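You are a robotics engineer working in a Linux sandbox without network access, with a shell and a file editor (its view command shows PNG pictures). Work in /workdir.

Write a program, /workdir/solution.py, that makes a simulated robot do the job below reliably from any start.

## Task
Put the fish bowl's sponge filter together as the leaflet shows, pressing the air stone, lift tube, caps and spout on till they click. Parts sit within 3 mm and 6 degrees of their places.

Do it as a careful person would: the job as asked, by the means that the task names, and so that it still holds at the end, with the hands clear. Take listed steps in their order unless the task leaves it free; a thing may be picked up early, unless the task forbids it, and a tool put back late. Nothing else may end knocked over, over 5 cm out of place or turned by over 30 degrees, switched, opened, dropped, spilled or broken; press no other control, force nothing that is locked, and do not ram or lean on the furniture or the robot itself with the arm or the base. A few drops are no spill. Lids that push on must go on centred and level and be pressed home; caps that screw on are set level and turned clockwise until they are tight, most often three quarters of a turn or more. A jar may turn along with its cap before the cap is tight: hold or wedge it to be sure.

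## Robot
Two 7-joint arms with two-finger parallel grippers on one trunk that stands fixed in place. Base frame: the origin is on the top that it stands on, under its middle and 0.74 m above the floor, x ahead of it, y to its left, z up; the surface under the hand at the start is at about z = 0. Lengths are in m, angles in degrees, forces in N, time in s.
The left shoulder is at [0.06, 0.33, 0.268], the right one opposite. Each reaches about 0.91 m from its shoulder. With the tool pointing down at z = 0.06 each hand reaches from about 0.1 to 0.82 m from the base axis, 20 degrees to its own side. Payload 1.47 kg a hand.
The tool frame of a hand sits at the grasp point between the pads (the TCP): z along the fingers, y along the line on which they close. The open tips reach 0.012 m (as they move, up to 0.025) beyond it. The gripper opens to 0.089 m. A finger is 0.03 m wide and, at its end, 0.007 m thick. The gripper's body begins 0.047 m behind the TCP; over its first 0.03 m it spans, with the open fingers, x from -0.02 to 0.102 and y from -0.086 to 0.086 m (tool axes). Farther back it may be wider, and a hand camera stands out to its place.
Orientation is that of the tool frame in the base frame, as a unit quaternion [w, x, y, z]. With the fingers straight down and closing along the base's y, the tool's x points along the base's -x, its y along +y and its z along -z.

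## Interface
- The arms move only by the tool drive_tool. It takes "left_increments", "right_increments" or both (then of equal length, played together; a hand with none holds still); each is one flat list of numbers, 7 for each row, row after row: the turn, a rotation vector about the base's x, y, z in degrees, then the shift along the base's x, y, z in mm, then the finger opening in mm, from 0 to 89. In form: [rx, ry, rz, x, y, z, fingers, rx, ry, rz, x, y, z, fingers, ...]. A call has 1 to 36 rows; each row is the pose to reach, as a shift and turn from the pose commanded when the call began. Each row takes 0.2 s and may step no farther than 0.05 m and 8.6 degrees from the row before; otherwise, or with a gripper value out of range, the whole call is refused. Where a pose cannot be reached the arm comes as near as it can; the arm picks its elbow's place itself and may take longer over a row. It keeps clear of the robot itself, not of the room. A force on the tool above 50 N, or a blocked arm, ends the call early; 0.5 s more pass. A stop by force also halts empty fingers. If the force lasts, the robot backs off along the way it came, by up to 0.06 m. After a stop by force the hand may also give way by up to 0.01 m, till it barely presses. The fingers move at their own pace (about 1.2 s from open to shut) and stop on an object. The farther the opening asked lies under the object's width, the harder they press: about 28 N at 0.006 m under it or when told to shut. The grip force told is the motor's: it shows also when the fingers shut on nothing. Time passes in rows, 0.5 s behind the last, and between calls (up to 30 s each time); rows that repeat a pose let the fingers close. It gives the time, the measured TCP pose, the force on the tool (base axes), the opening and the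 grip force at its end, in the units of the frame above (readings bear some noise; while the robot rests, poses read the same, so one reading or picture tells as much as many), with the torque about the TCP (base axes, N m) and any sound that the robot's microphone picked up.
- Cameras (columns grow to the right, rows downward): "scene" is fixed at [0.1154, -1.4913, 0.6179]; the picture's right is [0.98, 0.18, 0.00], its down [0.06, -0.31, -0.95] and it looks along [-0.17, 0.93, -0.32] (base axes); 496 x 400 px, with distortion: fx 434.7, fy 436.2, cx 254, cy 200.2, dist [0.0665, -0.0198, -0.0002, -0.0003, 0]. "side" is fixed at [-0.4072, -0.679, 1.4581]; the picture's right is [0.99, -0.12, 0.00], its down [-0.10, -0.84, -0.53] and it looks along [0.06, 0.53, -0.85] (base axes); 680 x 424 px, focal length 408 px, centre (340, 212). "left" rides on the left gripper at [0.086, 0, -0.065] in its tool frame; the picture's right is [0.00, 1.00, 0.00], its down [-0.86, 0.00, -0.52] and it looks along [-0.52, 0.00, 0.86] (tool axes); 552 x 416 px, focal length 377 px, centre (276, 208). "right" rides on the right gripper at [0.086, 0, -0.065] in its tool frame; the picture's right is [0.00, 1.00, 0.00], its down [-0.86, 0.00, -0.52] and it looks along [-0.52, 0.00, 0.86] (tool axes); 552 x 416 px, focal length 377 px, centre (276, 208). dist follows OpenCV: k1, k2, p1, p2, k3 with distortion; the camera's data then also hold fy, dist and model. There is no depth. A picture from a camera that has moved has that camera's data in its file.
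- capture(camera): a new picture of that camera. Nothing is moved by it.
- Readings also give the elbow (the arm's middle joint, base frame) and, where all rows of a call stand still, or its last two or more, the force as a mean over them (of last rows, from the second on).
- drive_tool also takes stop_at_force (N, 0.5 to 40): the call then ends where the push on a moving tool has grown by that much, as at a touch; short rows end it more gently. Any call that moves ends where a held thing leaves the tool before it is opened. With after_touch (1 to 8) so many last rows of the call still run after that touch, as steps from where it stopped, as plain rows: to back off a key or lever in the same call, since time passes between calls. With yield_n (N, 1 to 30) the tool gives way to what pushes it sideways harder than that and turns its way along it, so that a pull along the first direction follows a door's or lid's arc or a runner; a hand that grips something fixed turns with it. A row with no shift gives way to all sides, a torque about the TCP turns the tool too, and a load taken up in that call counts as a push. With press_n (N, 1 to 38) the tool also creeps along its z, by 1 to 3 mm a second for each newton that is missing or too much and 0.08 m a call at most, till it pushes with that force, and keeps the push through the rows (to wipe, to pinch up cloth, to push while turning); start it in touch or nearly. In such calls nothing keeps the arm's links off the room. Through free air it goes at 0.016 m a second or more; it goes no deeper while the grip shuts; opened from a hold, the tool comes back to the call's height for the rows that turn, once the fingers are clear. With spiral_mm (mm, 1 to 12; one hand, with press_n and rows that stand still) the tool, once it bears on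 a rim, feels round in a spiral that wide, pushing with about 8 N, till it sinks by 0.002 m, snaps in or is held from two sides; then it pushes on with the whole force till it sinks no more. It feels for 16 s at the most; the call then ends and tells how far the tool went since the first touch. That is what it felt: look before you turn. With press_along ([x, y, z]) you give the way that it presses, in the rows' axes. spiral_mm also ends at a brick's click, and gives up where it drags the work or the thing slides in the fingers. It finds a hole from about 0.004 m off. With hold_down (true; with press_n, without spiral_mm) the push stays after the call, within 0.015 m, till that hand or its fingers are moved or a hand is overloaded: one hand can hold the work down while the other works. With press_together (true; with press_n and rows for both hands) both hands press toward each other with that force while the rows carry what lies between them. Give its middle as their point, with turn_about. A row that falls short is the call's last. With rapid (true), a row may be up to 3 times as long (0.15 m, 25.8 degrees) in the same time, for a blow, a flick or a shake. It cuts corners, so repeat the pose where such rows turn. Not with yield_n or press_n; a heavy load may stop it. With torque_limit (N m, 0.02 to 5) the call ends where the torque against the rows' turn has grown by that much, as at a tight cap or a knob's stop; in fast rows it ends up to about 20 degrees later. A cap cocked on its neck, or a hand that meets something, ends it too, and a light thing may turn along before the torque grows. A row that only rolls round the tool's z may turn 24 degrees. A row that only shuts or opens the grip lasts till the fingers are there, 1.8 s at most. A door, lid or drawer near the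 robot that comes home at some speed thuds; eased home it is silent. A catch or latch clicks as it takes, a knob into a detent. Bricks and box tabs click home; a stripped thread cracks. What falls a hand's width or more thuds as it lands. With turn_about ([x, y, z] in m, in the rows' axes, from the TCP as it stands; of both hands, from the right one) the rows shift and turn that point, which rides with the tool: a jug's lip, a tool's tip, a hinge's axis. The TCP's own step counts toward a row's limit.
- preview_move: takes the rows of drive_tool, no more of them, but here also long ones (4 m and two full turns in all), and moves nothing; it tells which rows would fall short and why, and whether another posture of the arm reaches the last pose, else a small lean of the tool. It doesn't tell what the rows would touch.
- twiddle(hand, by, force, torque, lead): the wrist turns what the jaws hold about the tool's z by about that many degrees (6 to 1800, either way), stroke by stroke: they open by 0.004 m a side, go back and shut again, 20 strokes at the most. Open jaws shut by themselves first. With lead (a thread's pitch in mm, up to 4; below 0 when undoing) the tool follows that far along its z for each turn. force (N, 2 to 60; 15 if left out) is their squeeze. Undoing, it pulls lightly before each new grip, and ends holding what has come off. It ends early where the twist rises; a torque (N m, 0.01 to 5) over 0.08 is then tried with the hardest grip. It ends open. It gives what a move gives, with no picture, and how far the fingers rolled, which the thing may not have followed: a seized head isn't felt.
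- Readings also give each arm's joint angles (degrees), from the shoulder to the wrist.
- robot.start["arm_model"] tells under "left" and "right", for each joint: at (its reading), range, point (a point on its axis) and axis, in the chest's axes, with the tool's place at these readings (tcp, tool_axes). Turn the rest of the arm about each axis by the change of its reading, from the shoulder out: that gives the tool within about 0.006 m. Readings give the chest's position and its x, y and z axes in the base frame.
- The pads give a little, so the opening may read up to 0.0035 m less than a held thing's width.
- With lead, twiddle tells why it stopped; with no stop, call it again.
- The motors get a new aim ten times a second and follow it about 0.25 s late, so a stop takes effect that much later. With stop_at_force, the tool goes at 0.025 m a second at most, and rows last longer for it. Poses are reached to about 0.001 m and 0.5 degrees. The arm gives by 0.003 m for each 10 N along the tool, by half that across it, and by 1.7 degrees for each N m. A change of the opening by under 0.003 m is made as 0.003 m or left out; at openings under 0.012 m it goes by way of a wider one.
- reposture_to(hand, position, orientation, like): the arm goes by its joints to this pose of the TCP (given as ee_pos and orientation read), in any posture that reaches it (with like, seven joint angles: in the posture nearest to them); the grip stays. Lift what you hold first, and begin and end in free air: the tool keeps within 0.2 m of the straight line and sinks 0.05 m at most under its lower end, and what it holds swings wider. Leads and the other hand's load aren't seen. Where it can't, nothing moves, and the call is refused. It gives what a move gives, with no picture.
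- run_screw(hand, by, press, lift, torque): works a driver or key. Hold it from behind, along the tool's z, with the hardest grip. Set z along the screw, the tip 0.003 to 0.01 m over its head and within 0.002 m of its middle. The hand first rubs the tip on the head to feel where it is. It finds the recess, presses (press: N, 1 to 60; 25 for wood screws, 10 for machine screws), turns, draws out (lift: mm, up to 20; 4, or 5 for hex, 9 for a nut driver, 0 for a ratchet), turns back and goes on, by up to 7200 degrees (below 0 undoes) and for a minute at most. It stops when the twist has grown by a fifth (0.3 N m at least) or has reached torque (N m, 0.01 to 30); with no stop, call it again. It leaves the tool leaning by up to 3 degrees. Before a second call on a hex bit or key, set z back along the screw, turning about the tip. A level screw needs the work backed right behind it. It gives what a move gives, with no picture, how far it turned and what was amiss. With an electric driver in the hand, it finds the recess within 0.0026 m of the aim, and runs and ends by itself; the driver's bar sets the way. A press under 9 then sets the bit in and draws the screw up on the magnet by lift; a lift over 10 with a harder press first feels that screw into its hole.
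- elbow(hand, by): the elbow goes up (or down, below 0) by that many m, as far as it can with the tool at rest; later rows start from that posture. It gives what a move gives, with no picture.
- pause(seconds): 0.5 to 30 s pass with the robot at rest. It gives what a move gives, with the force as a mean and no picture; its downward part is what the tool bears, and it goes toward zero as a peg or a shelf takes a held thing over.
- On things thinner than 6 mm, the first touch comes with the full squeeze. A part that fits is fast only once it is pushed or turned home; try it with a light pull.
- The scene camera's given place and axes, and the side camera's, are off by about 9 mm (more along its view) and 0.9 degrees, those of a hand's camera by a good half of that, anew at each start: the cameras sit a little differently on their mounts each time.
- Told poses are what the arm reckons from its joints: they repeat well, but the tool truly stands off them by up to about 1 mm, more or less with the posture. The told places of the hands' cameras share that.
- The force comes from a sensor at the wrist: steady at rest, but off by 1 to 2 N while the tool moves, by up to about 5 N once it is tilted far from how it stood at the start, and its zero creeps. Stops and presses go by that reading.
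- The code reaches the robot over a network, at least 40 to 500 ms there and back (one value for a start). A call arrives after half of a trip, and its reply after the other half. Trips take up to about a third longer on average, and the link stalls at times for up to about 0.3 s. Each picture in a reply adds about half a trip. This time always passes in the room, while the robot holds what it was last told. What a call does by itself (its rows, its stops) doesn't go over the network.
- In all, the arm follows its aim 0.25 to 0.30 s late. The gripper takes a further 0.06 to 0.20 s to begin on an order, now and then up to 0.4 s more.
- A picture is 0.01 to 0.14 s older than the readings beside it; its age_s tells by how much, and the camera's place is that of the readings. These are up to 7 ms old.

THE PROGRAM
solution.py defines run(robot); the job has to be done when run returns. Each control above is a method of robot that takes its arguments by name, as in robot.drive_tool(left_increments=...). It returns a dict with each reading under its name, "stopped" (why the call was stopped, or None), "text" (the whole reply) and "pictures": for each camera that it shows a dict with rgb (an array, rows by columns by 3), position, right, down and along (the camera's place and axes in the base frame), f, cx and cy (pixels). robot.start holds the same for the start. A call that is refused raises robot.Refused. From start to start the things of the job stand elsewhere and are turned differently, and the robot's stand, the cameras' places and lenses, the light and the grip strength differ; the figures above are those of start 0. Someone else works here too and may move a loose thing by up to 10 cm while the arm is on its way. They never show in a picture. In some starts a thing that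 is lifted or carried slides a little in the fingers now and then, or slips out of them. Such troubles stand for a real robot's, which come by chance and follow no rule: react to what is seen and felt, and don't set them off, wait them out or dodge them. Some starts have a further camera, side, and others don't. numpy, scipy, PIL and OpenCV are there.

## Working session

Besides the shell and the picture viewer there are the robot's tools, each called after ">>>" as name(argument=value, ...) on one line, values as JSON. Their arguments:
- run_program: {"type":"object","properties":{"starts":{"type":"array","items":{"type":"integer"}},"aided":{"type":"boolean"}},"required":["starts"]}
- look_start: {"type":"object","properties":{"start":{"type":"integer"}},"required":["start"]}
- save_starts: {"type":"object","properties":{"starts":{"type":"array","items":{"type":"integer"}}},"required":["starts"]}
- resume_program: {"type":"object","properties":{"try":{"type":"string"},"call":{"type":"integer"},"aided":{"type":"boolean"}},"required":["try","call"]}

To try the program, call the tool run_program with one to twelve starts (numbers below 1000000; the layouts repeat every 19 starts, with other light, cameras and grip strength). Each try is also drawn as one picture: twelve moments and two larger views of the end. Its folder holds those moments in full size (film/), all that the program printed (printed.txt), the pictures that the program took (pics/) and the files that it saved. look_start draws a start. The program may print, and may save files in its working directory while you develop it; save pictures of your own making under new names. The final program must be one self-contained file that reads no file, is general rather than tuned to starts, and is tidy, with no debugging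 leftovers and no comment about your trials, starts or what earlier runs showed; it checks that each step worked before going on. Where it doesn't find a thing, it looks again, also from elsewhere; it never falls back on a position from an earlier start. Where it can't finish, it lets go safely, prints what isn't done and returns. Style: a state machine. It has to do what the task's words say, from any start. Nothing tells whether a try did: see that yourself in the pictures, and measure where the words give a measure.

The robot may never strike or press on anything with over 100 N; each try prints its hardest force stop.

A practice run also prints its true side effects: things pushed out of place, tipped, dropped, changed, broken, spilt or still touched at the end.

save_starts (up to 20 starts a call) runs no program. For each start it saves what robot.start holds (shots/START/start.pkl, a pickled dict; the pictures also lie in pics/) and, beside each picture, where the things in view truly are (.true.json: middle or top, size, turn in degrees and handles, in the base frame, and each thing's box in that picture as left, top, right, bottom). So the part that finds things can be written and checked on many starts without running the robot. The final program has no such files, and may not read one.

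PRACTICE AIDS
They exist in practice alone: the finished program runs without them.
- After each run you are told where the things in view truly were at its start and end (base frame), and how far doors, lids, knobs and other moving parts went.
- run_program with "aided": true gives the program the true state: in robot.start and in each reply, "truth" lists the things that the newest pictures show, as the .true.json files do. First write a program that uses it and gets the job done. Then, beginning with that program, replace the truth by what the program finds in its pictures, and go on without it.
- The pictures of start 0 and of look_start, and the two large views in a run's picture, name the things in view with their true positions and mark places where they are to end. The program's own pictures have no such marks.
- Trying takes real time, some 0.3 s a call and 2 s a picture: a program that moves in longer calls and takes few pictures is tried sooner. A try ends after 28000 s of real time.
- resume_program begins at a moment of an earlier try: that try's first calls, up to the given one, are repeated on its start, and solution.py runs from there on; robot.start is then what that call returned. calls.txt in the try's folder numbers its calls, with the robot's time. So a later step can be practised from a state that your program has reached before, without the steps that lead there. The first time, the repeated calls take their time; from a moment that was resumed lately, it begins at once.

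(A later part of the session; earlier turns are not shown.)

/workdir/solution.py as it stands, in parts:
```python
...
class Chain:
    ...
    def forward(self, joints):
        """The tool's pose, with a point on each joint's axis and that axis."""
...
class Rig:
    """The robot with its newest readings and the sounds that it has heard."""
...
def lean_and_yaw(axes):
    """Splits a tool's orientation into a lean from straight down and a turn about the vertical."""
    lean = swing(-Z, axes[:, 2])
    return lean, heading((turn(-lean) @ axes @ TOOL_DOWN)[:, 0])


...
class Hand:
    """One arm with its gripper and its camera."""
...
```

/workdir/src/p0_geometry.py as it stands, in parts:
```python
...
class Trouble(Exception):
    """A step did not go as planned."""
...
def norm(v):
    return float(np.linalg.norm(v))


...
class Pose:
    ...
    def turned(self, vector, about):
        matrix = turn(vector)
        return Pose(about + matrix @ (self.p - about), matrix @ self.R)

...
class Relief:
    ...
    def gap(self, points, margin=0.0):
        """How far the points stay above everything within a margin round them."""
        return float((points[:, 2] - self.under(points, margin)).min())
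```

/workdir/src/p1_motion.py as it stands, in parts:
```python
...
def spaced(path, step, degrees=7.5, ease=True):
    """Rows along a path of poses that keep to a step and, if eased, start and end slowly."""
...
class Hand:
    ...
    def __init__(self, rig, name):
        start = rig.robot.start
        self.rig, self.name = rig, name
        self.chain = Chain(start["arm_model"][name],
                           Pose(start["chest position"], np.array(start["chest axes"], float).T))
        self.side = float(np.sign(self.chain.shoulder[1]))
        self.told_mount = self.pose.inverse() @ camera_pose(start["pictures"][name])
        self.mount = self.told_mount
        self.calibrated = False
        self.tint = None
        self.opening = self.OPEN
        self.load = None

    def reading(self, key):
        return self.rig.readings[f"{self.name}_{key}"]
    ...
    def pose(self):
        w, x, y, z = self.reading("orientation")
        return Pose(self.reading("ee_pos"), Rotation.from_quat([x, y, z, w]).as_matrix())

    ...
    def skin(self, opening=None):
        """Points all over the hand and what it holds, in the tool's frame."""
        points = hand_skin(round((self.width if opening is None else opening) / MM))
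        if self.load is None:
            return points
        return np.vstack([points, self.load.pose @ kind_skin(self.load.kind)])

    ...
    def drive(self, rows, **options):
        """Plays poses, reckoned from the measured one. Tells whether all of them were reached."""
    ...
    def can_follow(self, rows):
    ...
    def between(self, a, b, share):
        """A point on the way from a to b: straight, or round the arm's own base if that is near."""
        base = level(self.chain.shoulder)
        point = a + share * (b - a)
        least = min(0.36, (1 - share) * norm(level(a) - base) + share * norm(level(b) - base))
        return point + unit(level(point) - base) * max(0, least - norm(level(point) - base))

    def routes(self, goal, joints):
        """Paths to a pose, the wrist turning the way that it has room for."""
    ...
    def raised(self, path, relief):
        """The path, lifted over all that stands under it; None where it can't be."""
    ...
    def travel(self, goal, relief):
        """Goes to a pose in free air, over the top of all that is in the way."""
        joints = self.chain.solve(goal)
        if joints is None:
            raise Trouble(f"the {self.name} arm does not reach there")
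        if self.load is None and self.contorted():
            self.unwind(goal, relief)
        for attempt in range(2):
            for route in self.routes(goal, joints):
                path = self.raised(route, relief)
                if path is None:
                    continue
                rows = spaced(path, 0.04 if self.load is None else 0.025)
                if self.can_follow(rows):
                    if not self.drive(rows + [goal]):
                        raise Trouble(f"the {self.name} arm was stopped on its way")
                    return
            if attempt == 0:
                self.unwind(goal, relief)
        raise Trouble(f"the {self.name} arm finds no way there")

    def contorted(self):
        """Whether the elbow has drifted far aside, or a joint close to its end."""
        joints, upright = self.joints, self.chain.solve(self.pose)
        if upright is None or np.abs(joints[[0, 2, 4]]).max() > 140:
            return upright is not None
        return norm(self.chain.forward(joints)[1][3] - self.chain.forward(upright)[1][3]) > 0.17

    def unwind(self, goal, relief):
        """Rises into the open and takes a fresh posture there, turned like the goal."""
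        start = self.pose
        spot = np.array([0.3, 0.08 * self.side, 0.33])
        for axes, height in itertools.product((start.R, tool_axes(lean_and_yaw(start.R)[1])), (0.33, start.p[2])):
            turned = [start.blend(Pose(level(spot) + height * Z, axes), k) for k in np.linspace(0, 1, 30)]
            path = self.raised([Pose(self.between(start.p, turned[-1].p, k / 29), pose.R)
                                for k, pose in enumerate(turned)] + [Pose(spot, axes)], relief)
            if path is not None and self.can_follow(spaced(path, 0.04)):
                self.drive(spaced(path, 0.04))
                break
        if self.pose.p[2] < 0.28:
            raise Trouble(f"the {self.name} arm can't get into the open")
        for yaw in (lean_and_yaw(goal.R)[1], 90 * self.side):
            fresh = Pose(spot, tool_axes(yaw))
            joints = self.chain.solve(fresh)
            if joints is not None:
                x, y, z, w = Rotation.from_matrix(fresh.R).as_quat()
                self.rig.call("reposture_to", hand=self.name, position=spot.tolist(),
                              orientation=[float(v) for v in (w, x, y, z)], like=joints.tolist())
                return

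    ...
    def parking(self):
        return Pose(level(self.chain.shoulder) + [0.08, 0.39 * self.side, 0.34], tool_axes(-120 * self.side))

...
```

>>> run_program(starts=[7,15,4,6], aided=true)

```text
start 7: the program ran to its end; ended at 196 s after 131 calls; force stops 0; side effects: none; picture: runs/015_start7/film.png
truly, at the start (base frame, m): strainer tube middle [0.415, 0.23, 0.055], turned -90.0 degrees; coarse filter sponge middle [0.227, 0.361, 0.02], turned 95.0 degrees; fine filter sponge middle [0.369, -0.131, 0.025], turned -118.0 degrees; strainer tube middle [0.355, 0.23, 0.055], turned -90.0 degrees; coarse filter sponge middle [0.369, 0.35, 0.025], turned 95.0 degrees; fine filter sponge middle [0.231, 0.191, 0.02], turned 26.0 degrees; air stone middle [0.485, 0.283, 0.005], turned -65.0 degrees; lift tube middle [0.415, 0.02, 0.058], turned -90.0 degrees; filter spout middle [0.219, -0.093, 0.011], turned -92.0 degrees; strainer cap middle [0.3, 0.107, 0.016], turned 86.0 degrees; strainer cap middle [0.468, 0.35, 0.016], turned -158.0 degrees; candle cup middle [0.44, 0.445, 0.026], turned -90.0 degrees; candle cup middle [0.36, 0.445, 0.026], turned -90.0 degrees; filter foot middle [0.386, 0.125, 0.028], turned -90.0 degrees; drip dish middle [0.45, 0.52, 0.016], turned -90.0 degrees; drip dish middle [0.365, 0.52, 0.016], turned -90.0 degrees
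truly, at the end (base frame, m): strainer tube middle [0.415, 0.23, 0.055], turned -90.0 degrees; coarse filter sponge middle [0.227, 0.361, 0.02], turned 95.0 degrees; fine filter sponge middle [0.369, -0.131, 0.025], turned -118.0 degrees; strainer tube middle [0.355, 0.23, 0.055], turned -90.0 degrees; coarse filter sponge middle [0.369, 0.35, 0.025], turned 95.0 degrees; fine filter sponge middle [0.231, 0.191, 0.02], turned 26.0 degrees; air stone middle [0.485, 0.283, 0.005], turned -65.0 degrees; lift tube middle [0.415, 0.02, 0.058], turned -90.0 degrees; filter spout middle [0.219, -0.093, 0.011], turned -92.0 degrees; strainer cap middle [0.3, 0.107, 0.016], turned 86.0 degrees; strainer cap middle [0.468, 0.35, 0.016], turned -158.0 degrees; candle cup middle [0.28, 0.445, 0.026], turned -90.0 degrees; candle cup middle [0.36, 0.445, 0.026], turned -90.0 degrees; drip dish middle [0.28, 0.52, 0.016], turned -90.0 degrees; cream candle middle [0.27, 0.598, 0.059], turned -90.0 degrees; drip dish middle [0.365, 0.52, 0.016], turned -90.0 degrees
time 195.9

start 15: the program ran to its end; ended at 180 s after 121 calls; force stops 0; side effects: none; picture: runs/015_start15/film.png
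truly, at the start (base frame, m): strainer tube middle [0.315, 0.03, 0.055], turned -90.0 degrees; coarse filter sponge middle [0.162, 0.152, 0.025], turned 173.0 degrees; fine filter sponge middle [0.354, -0.311, 0.025], turned 148.0 degrees; strainer tube middle [0.255, 0.03, 0.055], turned -90.0 degrees; coarse filter sponge middle [0.142, -0.159, 0.022], turned 2.0 degrees; fine filter sponge middle [0.222, -0.184, 0.025], turned 41.0 degrees; air stone middle [0.348, 0.141, 0.014], turned -9.0 degrees; lift tube middle [0.315, -0.18, 0.058], turned -90.0 degrees; filter spout middle [0.127, -0.033, 0.015], turned -86.0 degrees; strainer cap middle [0.2, 0.072, 0.016], turned 82.0 degrees; strainer cap middle [0.175, 0.013, 0.016], turned -25.0 degrees; filter leaflet middle [0.495, -0.075, 0.133], turned -90.0 degrees; candle cup middle [0.34, 0.245, 0.026], turned -90.0 degrees; filter foot middle [0.286, -0.075, 0.028], turned -90.0 degrees; candle cup middle [0.26, 0.245, 0.026], turned -90.0 degrees; beige work board middle [0.26, -0.075, 0.014], turned -90.0 degrees
truly, at the end (base frame, m): strainer tube middle [0.315, 0.03, 0.055], turned -90.0 degrees; coarse filter sponge middle [0.162, 0.152, 0.025], turned 173.0 degrees; fine filter sponge middle [0.354, -0.311, 0.025], turned 148.0 degrees; strainer tube middle [0.255, 0.03, 0.055], turned -90.0 degrees; coarse filter sponge middle [0.142, -0.159, 0.022], turned 2.0 degrees; fine filter sponge middle [0.222, -0.184, 0.025], turned 41.0 degrees; air stone middle [0.348, 0.141, 0.014], turned -9.0 degrees; lift tube middle [0.315, -0.18, 0.058], turned -90.0 degrees; filter spout middle [0.127, -0.033, 0.015], turned -86.0 degrees; strainer cap middle [0.2, 0.072, 0.016], turned 82.0 degrees; strainer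 cap middle [0.175, 0.013, 0.016], turned -25.0 degrees; beige work board middle [0.26, -0.075, 0.014], turned -90.0 degrees; filter foot middle [0.286, -0.075, 0.028], turned -90.0 degrees; candle cup middle [0.18, 0.245, 0.026], turned -90.0 degrees; candle cup middle [0.26, 0.245, 0.026], turned -90.0 degrees; filter leaflet middle [0.495, -0.075, 0.133], turned -90.0 degrees
time 180.0

start 4: the program ran to its end; ended at 200 s after 154 calls; force stops 0; side effects: none; picture: runs/015_start4/film.png
truly, at the start (base frame, m): strainer tube middle [0.315, 0.18, 0.055], turned -90.0 degrees; coarse filter sponge middle [0.333, 0.301, 0.025], turned -151.0 degrees; fine filter sponge middle [0.326, -0.104, 0.025], turned -109.0 degrees; strainer tube middle [0.255, 0.18, 0.055], turned -90.0 degrees; coarse filter sponge middle [0.218, 0.282, 0.025], turned 111.0 degrees; fine filter sponge middle [0.22, -0.152, 0.025], turned -38.0 degrees; air stone middle [0.162, -0.072, 0.014], turned -11.0 degrees; lift tube middle [0.315, -0.03, 0.058], turned -90.0 degrees; filter spout middle [0.128, -0.045, 0.011], turned -79.0 degrees; strainer cap middle [0.171, 0.166, 0.016], turned -112.0 degrees; strainer cap middle [0.145, 0.113, 0.013], turned -171.0 degrees; candle cup middle [0.34, 0.395, 0.026], turned -90.0 degrees; drip dish middle [0.35, 0.47, 0.016], turned -90.0 degrees; candle cup middle [0.26, 0.395, 0.026], turned -90.0 degrees; drip dish middle [0.265, 0.47, 0.016], turned -90.0 degrees; filter leaflet middle [0.5, 0.131, 0.133], turned -88.0 degrees
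truly, at the end (base frame, m): strainer tube middle [0.315, 0.18, 0.055], turned -90.0 degrees; coarse filter sponge middle [0.333, 0.301, 0.025], turned -151.0 degrees; fine filter sponge middle [0.276, -0.086, 0.025], turned -116.0 degrees; strainer tube middle [0.255, 0.18, 0.055], turned -90.0 degrees; coarse filter sponge middle [0.218, 0.282, 0.025], turned 111.0 degrees; fine filter sponge middle [0.22, -0.152, 0.025], turned -38.0 degrees; lift tube middle [0.315, -0.03, 0.058], turned -90.0 degrees; filter spout middle [0.128, -0.045, 0.011], turned -79.0 degrees; strainer cap middle [0.171, 0.166, 0.016], turned -112.0 degrees; strainer cap middle [0.145, 0.113, 0.013], turned -171.0 degrees; candle cup middle [0.34, 0.395, 0.026], turned -90.0 degrees; candle cup middle [0.26, 0.395, 0.026], turned -90.0 degrees; drip dish middle [0.35, 0.47, 0.016], turned -90.0 degrees; candle cup middle [0.18, 0.395, 0.026], turned -90.0 degrees; drip dish middle [0.265, 0.47, 0.016], turned -90.0 degrees; drip dish middle [0.18, 0.47, 0.016], turned -90.0 degrees
strainer tube 7 the right arm can't get into the open
strainer tube 7 the right arm can't get into the open
strainer tube 8 the right arm can't get into the open
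strainer tube 8 the right arm can't get into the open
coarse filter sponge 9 the right arm can't get into the open
coarse filter sponge 9 the right arm can't get into the open
time 199.2

start 6: the program ran to its end; ended at 215 s after 119 calls; force stops 0; side effects: none; picture: runs/015_start6/film.png
truly, at the start (base frame, m): strainer tube middle [0.415, 0.13, 0.055], turned -90.0 degrees; coarse filter sponge middle [0.382, 0.283, 0.025], turned 142.0 degrees; fine filter sponge middle [0.484, -0.245, 0.02], turned -44.0 degrees; strainer tube middle [0.355, 0.13, 0.055], turned -90.0 degrees; coarse filter sponge middle [0.272, 0.223, 0.025], turned 162.0 degrees; fine filter sponge middle [0.23, 0.121, 0.02], turned -151.0 degrees; air stone middle [0.257, -0.252, 0.005], turned 91.0 degrees; lift tube middle [0.415, -0.08, 0.058], turned -90.0 degrees; filter spout middle [0.302, 0.001, 0.023], turned -165.0 degrees; strainer cap middle [0.267, 0.29, 0.013], turned 169.0 degrees; strainer cap middle [0.462, 0.163, 0.016], turned 40.0 degrees; filter foot middle [0.386, 0.025, 0.028], turned -90.0 degrees; filter leaflet middle [0.604, 0.048, 0.133], turned -87.0 degrees; beige work board middle [0.36, 0.025, 0.014], turned -90.0 degrees; candle cup middle [0.36, 0.345, 0.026], turned -90.0 degrees; candle cup middle [0.28, 0.345, 0.026], turned -90.0 degrees
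truly, at the end (base frame, m): strainer tube middle [0.415, 0.13, 0.055], turned -90.0 degrees; coarse filter sponge middle [0.382, 0.283, 0.025], turned 142.0 degrees; fine filter sponge middle [0.484, -0.245, 0.02], turned -44.0 degrees; strainer tube middle [0.355, 0.13, 0.055], turned -90.0 degrees; coarse filter sponge middle [0.272, 0.223, 0.025], turned 162.0 degrees; fine filter sponge middle [0.23, 0.121, 0.02], turned -151.0 degrees; air stone middle [0.257, -0.252, 0.005], turned 91.0 degrees; lift tube middle [0.415, -0.08, 0.058], turned -90.0 degrees; filter spout middle [0.302, 0.001, 0.023], turned -165.0 degrees; strainer cap middle [0.267, 0.29, 0.013], turned 169.0 degrees; strainer cap middle [0.462, 0.163, 0.016], turned 40.0 degrees; candle cup middle [0.36, 0.345, 0.026], turned -90.0 degrees; candle cup middle [0.44, 0.345, 0.026], turned -90.0 degrees; candle cup middle [0.28, 0.345, 0.026], turned -90.0 degrees; drip dish middle [0.365, 0.42, 0.016], turned -90.0 degrees; drip dish middle [0.45, 0.42, 0.016], turned -90.0 degrees
time 214.5
```

```bash
cd /workdir; grep PREV runs/015_start*/moves.txt; head -3 runs/015_start7/moves.txt; grep -c reposture runs/015*/calls.txt
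```

```text
runs/015_start4/moves.txt:PREVIEW right [0.31 0.19 0.19] (row 1: the arm would meet the other arm; short by 0.006 m and 0.0 degrees; another posture of the arm reaches the last pose)
runs/015_start4/moves.txt:PREVIEW right [0.31 0.19 0.19] (row 1: the arm would meet the other arm; short by 0.009 m and 0.0 degrees; another posture of the arm reaches the last pose)
runs/015_start4/moves.txt:PREVIEW right [0.31 0.19 0.19] (row 1: the arm would meet the other arm; short by 0.008 m and 0.0 degrees; another posture of the arm reaches the last pose)
runs/015_start4/moves.txt:PREVIEW right [ 0.3  -0.08  0.33] (row 1: the arm would meet the other arm; short by 0.008 m and 0.0 degrees; another posture of the arm reaches the last pose)
runs/015_start4/moves.txt:PREVIEW right [ 0.3  -0.08  0.33] (row 1: the arm would meet the other arm; short by 0.006 m and 0.0 degrees; another posture of the arm reaches the last pose)
runs/015_start4/moves.txt:PREVIEW right [ 0.3  -0.08  0.33] (row 1: the arm would meet the other arm; short by 0.008 m and 0.0 degrees; another posture of the arm reaches the last pose)
runs/015_start4/moves.txt:PREVIEW right [ 0.3  -0.08  0.33] (row 1: the arm would meet the other arm; short by 0.006 m and 0.0 degrees; another posture of the arm reaches the last pose)
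runs/015_start4/moves.txt:PREVIEW right [0.33 0.18 0.19] (row 1: the arm would meet the other arm; short by 0.008 m and 0.0 degrees; another posture of the arm reaches the last pose)
runs/015_start4/moves.txt:PREVIEW right [0.33 0.18 0.19] (row 1: the arm would meet the other arm; short by 0.009 m and 0.0 degrees; another posture of the arm reaches the last pose)
runs/015_start4/moves.txt:PREVIEW right [0.33 0.18 0.19] (row 1: the arm would meet the other arm; short by 0.009 m and 0.0 degrees; another posture of the arm reaches the last pose)
runs/015_start4/moves.txt:PREVIEW right [ 0.3  -0.08  0.33] (row 1: the arm would meet the other arm; short by 0.008 m and 0.0 degrees; another posture of the arm reaches the last pose)
runs/015_start4/moves.txt:PREVIEW right [ 0.3  -0.08  0.33] (row 1: the arm would meet the other arm; short by 0.006 m and 0.0 degrees; another posture of the arm reaches the last pose)
runs/015_start4/moves.txt:PREVIEW right [ 0.3  -0.08  0.33] (row 1: the arm would meet the other arm; short by 0.008 m and 0.0 degrees; another posture of the arm reaches the last pose)
runs/015_start4/moves.txt:PREVIEW right [ 0.3  -0.08  0.33] (row 1: the arm would meet the other arm; short by 0.006 m and 0.0 degrees; another posture of the arm reaches the last pose)
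runs/015_start4/moves.txt:PREVIEW right [0.27 0.18 0.19] (row 1: the arm would meet the other arm; short by 0.008 m and 0.0 degrees; another posture of the arm reaches the last pose)
runs/015_start4/moves.txt:PREVIEW right [0.27 0.18 0.19] (row 1: the arm would meet the other arm; short by 0.009 m and 0.0 degrees; another posture of the arm reaches the last pose)
runs/015_start4/moves.txt:PREVIEW right [0.27 0.18 0.19] (row 1: the arm would meet the other arm; short by 0.009 m and 0.0 degrees; another posture of the arm reaches the last pose)
runs/015_start4/moves.txt:PREVIEW right [ 0.3  -0.08  0.33] (row 1: the arm would meet the other arm; short by 0.008 m and 0.0 degrees; another posture of the arm reaches the last pose)
runs/015_start4/moves.txt:PREVIEW right [ 0.3  -0.08  0.33] (row 1: the arm would meet the other arm; short by 0.006 m and 0.0 degrees; another posture of the arm reaches the last pose)
runs/015_start4/moves.txt:PREVIEW right [ 0.3  -0.08  0.33] (row 1: the arm would meet the other arm; short by 0.008 m and 0.0 degrees; another posture of the arm reaches the last pose)
runs/015_start4/moves.txt:PREVIEW right [ 0.3  -0.08  0.33] (row 1: the arm would meet the other arm; short by 0.006 m and 0.0 degrees; another posture of the arm reaches the last pose)
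runs/015_start4/moves.txt:PREVIEW right [0.25 0.19 0.19] (row 1: the arm would meet the other arm; short by 0.008 m and 0.0 degrees; another posture of the arm reaches the last pose)
runs/015_start4/moves.txt:PREVIEW right [0.25 0.19 0.19] (row 1: the arm would meet the other arm; short by 0.008 m and 0.0 degrees; another posture of the arm reaches the last pose)
runs/015_start4/moves.txt:PREVIEW right [0.25 0.19 0.19] (row 1: the arm would meet the other arm; short by 0.009 m and 0.0 degrees; another posture of the arm reaches the last pose)
runs/015_start4/moves.txt:PREVIEW right [ 0.3  -0.08  0.33] (row 1: the arm would meet the other arm; short by 0.008 m and 0.0 degrees; another posture of the arm reaches the last pose)
runs/015_start4/moves.txt:PREVIEW right [ 0.3  -0.08  0.33] (row 1: the arm would meet the other arm; short by 0.006 m and 0.0 degrees; another posture of the arm reaches the last pose)
runs/015_start4/moves.txt:PREVIEW right [ 0.3  -0.08  0.33] (row 1: the arm would meet the other arm; short by 0.008 m and 0.0 degrees; another posture of the arm reaches the last pose)
runs/015_start4/moves.txt:PREVIEW right [ 0.3  -0.08  0.33] (row 1: the arm would meet the other arm; short by 0.006 m and 0.0 degrees; another posture of the arm reaches the last pose)
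runs/015_start4/moves.txt:PREVIEW right [0.21 0.29 0.12] (row 1: the arm would meet the other arm; short by 0.009 m and 0.0 degrees; no clear posture reaches the last pose from here; it does with the tool tu
runs/015_start4/moves.txt:PREVIEW right [0.21 0.29 0.12] (row 1: the arm would meet the other arm; short by 0.009 m and 0.0 degrees; no clear posture reaches the last pose from here; it does with the tool tu
runs/015_start4/moves.txt:PREVIEW right [ 0.3  -0.08  0.33] (row 1: the arm would meet the other arm; short by 0.008 m and 0.0 degrees; another posture of the arm reaches the last pose)
runs/015_start4/moves.txt:PREVIEW right [ 0.3  -0.08  0.33] (row 1: the arm would meet the other arm; short by 0.006 m and 0.0 degrees; another posture of the arm reaches the last pose)
runs/015_start4/moves.txt:PREVIEW right [ 0.3  -0.08  0.33] (row 1: the arm would meet the other arm; short by 0.008 m and 0.0 degrees; another posture of the arm reaches the last pose)
runs/015_start4/moves.txt:PREVIEW right [ 0.3  -0.08  0.33] (row 1: the arm would meet the other arm; short by 0.006 m and 0.0 degrees; another posture of the arm reaches the last pose)
runs/015_start4/moves.txt:PREVIEW right [0.23 0.28 0.12] (row 1: the arm would meet the other arm; short by 0.008 m and 0.0 degrees; another posture of the arm reaches the last pose)
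runs/015_start4/moves.txt:PREVIEW right [0.23 0.28 0.12] (row 1: the arm would meet the other arm; short by 0.009 m and 0.0 degrees; another posture of the arm reaches the last pose)
runs/015_start4/moves.txt:PREVIEW right [ 0.3  -0.08  0.33] (row 1: the arm would meet the other arm; short by 0.008 m and 0.0 degrees; another posture of the arm reaches the last pose)
runs/015_start4/moves.txt:PREVIEW right [ 0.3  -0.08  0.33] (row 1: the arm would meet the other arm; short by 0.006 m and 0.0 degrees; another posture of the arm reaches the last pose)
runs/015_start4/moves.txt:PREVIEW right [ 0.3  -0.08  0.33] (row 1: the arm would meet the other arm; short by 0.008 m and 0.0 degrees; another posture of the arm reaches the last pose)
runs/015_start4/moves.txt:PREVIEW right [ 0.3  -0.08  0.33] (row 1: the arm would meet the other arm; short by 0.006 m and 0.0 degrees; another posture of the arm reaches the last pose)
go 5s err 0.7 [-56, -17, -19, 115, -6, 81, -13] [-78, -16, 0, 115, 0, 81, -18]
go 7s err 0.7 [3, -76, 23, 151, 13, 73, 14] [54, -65, 0, 149, -26, 79, 54]
go 6s err 1.2 [44, -30, 22, 130, -18, 64, 71] [72, -27, 0, 129, -31, 69, 81]
runs/015_start15/calls.txt:2
runs/015_start4/calls.txt:2
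runs/015_start6/calls.txt:1
runs/015_start7/calls.txt:3
```

```bash
cd /workdir; grep -n "^go" runs/015_start4/moves.txt | sed -n '1p;22,27p'; python3 - <<'E'
import pickle,numpy as np
from solution import *
L=pickle.load(open('runs/015_start4/log.pkl','rb'))
class R: start=pickle.load(open('shots/4/start.pkl','rb'))
rig=Rig(R); h=Hand(rig,'right'); l=Hand(rig,'left')
e=[e for e in L if e['hand']=='right'][-1]; print(e['tag'],e['joints'])
p,pts,_=h.chain.forward(e['joints']); print(p.p.round(3),lean_and_yaw(p.R),e['pic']['position']); print(pts.round(3))
print(l.chain.forward(np.array([-56, -17, -19, 115, -6, 81, -13.]))[1].round(3))
E
grep -A3 -B1 "preview" runs/015_start4/calls.txt | sed -n 100,110p
```

```text
1:go 5s err 0.1 [-48, -18, -26, 115, -8, 81, -11] [-78, -16, 0, 115, 0, 81, -18]
22:go 3s err 0.5 [104, 8, -24, 129, 5, 44, -43] [80, 7, 0, 129, 0, 44, -40]
23:go 5s err 0.8 [118, 9, -40, 130, 8, 44, 72] [78, 7, 0, 130, 0, 44, 78]
24:go 3s err 0.6 [111, 20, -37, 116, 15, 49, 66] [76, 16, 0, 116, 0, 48, 76]
25:go 5s err 1.0 [97, 18, -20, 115, 9, 48, -23] [78, 17, 0, 115, 0, 48, -17]
66:go 22s err 1.0 [12, -50, -58, 111, -41, 99, 19] [-78, -16, 0, 115, 0, 81, -18]
67:go 6s err 0.3 [4, -22, 42, 148, 19, 50, 31] [46, -17, 0, 148, 0, 48, 46]
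strainer cap 6 [ 96.9  18.1 -20.4 114.8   8.7  48.2 -23.4]
[0.17  0.178 0.115] (array([ 0.34696473,  0.18693324, -0.        ]), -84.96771694890425) [0.1635 0.2644 0.1798]
[[ 0.06  -0.33   0.268]
 [ 0.06  -0.33   0.268]
 [ 0.049 -0.24   0.546]
 [ 0.062 -0.191  0.531]
 [ 0.146  0.105  0.361]
 [ 0.146  0.105  0.361]
 [ 0.17   0.177  0.265]]
[[0.06  0.33  0.268]
 [0.06  0.33  0.268]
 [0.012 0.259 0.548]
 [0.024 0.308 0.562]
 [0.118 0.646 0.586]
 [0.118 0.646 0.586]
 [0.139 0.719 0.489]]
100 132.1 s preview_move
101 132.4 s preview_move
102 132.7 s preview_move
103 133.0 s preview_move
104 133.3 s preview_move
105 133.6 s preview_move
106 133.8 s preview_move
107 134.2 s preview_move
108 134.4 s preview_move
109 134.8 s preview_move
110 135.1 s preview_move
```

```bash
cd /workdir; grep -n capture runs/015_start4/calls.txt | sed -n 22,26p; cat > dev/t1.py <<'E'
def camera_pose(picture):
    u, _, v = np.linalg.svd(np.array([picture[key] for key in ("right", "down", "along")], float).T)
    return Pose(picture["position"], u @ v)
def run(robot):
    for d in (3,10,20,45):
        print(d,robot.preview_move(right_increments=[0,0,0,d*.7,-d*.7,0,88])['text'][:160])
    print(robot.preview_move(right_increments=[0,0,0,0,0,45,88])['text'][:160])
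    o=robot.drive_tool(right_increments=[v for k in range(1,6) for v in [0,0,0,k*4,-k*4,0,88]]); print(o['right_ee_pos'],o['stopped'],o['text'][-300:])
E
cat src/p0_geometry.py src/p1_motion.py dev/t1.py > solution.py
```

```text
74:74 118.6 s capture
77:77 121.2 s capture
80:80 126.0 s capture
126:126 153.5 s capture
129:129 157.7 s capture
```

>>> resume_program(try="015_start4", call=80, aided=true)

```text
start 4: the program ran to its end; ended at 130 s after 6 calls; force stops 0; side effects: none; picture: runs/016_start4/film.png
truly, at the start (base frame, m): strainer tube middle [0.315, 0.18, 0.055], turned -90.0 degrees; coarse filter sponge middle [0.333, 0.301, 0.025], turned -151.0 degrees; fine filter sponge middle [0.326, -0.104, 0.025], turned -109.0 degrees; strainer tube middle [0.255, 0.18, 0.055], turned -90.0 degrees; coarse filter sponge middle [0.218, 0.282, 0.025], turned 111.0 degrees; fine filter sponge middle [0.22, -0.152, 0.025], turned -38.0 degrees; air stone middle [0.162, -0.072, 0.014], turned -11.0 degrees; lift tube middle [0.315, -0.03, 0.058], turned -90.0 degrees; filter spout middle [0.128, -0.045, 0.011], turned -79.0 degrees; strainer cap middle [0.171, 0.166, 0.016], turned -112.0 degrees; strainer cap middle [0.145, 0.113, 0.013], turned -171.0 degrees; candle cup middle [0.34, 0.395, 0.026], turned -90.0 degrees; drip dish middle [0.35, 0.47, 0.016], turned -90.0 degrees; candle cup middle [0.26, 0.395, 0.026], turned -90.0 degrees; drip dish middle [0.265, 0.47, 0.016], turned -90.0 degrees; filter leaflet middle [0.5, 0.131, 0.133], turned -88.0 degrees
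truly, at the end (base frame, m): strainer tube middle [0.315, 0.18, 0.055], turned -90.0 degrees; coarse filter sponge middle [0.333, 0.301, 0.025], turned -151.0 degrees; fine filter sponge middle [0.276, -0.086, 0.025], turned -116.0 degrees; strainer tube middle [0.255, 0.18, 0.055], turned -90.0 degrees; coarse filter sponge middle [0.218, 0.282, 0.025], turned 111.0 degrees; fine filter sponge middle [0.22, -0.152, 0.025], turned -38.0 degrees; air stone middle [0.162, -0.073, 0.014], turned -85.0 degrees; lift tube middle [0.315, -0.03, 0.058], turned -90.0 degrees; filter spout middle [0.128, -0.045, 0.011], turned -79.0 degrees; strainer cap middle [0.171, 0.166, 0.016], turned -112.0 degrees; strainer cap middle [0.145, 0.113, 0.013], turned -171.0 degrees; beige work board middle [0.26, 0.075, 0.014], turned -90.0 degrees; filter foot middle [0.286, 0.075, 0.028], turned -90.0 degrees; candle cup middle [0.18, 0.395, 0.026], turned -90.0 degrees; candle cup middle [0.26, 0.395, 0.026], turned -90.0 degrees; candle cup middle [0.34, 0.395, 0.026], turned -90.0 degrees
3 every row is in reach
10 every row is in reach
20 every row is in reach
45 every row is in reach
right hand would fall short: row 1 (row 1: the arm would meet the other arm; short by 0.042 m and 0.0 degrees; no clear posture reaches the last pose from here;
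[0.1898, 0.1587, 0.115] None dth: 0.0889
right_grasp_force: 0.0
right_joint angles: [95.2, 15.7, -21.2, 118.2, 8.0, 47.1, -25.7]
right_elbow: [0.067, -0.203, 0.5371]
right joints allow a turn about the tool's z of: [220.0, -150.0]
chest position: [0.0, 0.0, 0.2678]
chest axes: [[1.0, 0.0, 0.0], [0.0, 1.0, 0.0], [0.0, 0.0, 1.0]]
```

```bash
cd /workdir; python3 - <<'E'
s=open('src/p1_motion.py').read()
a=s.index("        for attempt in range(2):\n            for route"); b=s.index("    def contorted(")
s=s[:a]+'''        for remedy in (self.retrace, self.unwind, None):
            for route in self.routes(goal, joints):
                if self.follow(route, relief):
                    return
            if remedy:
                remedy(goal, relief)
        raise Trouble(f"the {self.name} arm finds no way there")

    def follow(self, path, relief):
        """Drives along a path, lifted as far as it has to be, if the arm can do that."""
        path = self.raised(path, relief)
        if path is None:
            return False
        rows = spaced(path, 0.04 if self.load is None else 0.025)
        if not self.can_follow(rows):
            return False
        if not self.drive(rows + rows[-1:]):
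            raise Trouble(f"the {self.name} arm was stopped on its way")
        self.trail = rows[::-1][:14]
        return True

    def retrace(self, goal, relief):
        """Backs out of a tight place along the way that led there."""
        if self.trail and norm(self.trail[0].p - self.pose.p) < 0.05:
            rows = spaced([self.pose] + self.trail, 0.02)
            if all(relief.gap(row @ self.skin(), 0.004) > 0.004 for row in rows[3:]) and self.can_follow(rows):
                self.drive(rows)
        self.trail = []

'''+s[b:]
a=s.index("            path = self.raised([Pose(self.between(start.p"); b=s.index("        if self.pose.p[2] < 0.28")
s=s[:a]+'''            path = [Pose(self.between(start.p, turned[-1].p, k / 29), pose.R) for k, pose in enumerate(turned)]
            if self.follow(path + [Pose(spot, axes)], relief):
                break
'''+s[b:]
s=s.replace("        self.load = None\n","        self.load = None\n        self.trail = []\n")
s=s.replace("[0.08, 0.39 * self.side, 0.34]","[0.08, 0.46 * self.side, 0.34]")
open('src/p1_motion.py','w').write(s)
E
cat src/p0_geometry.py src/p1_motion.py dev/collect.py > solution.py
```

```text
(no output)
```

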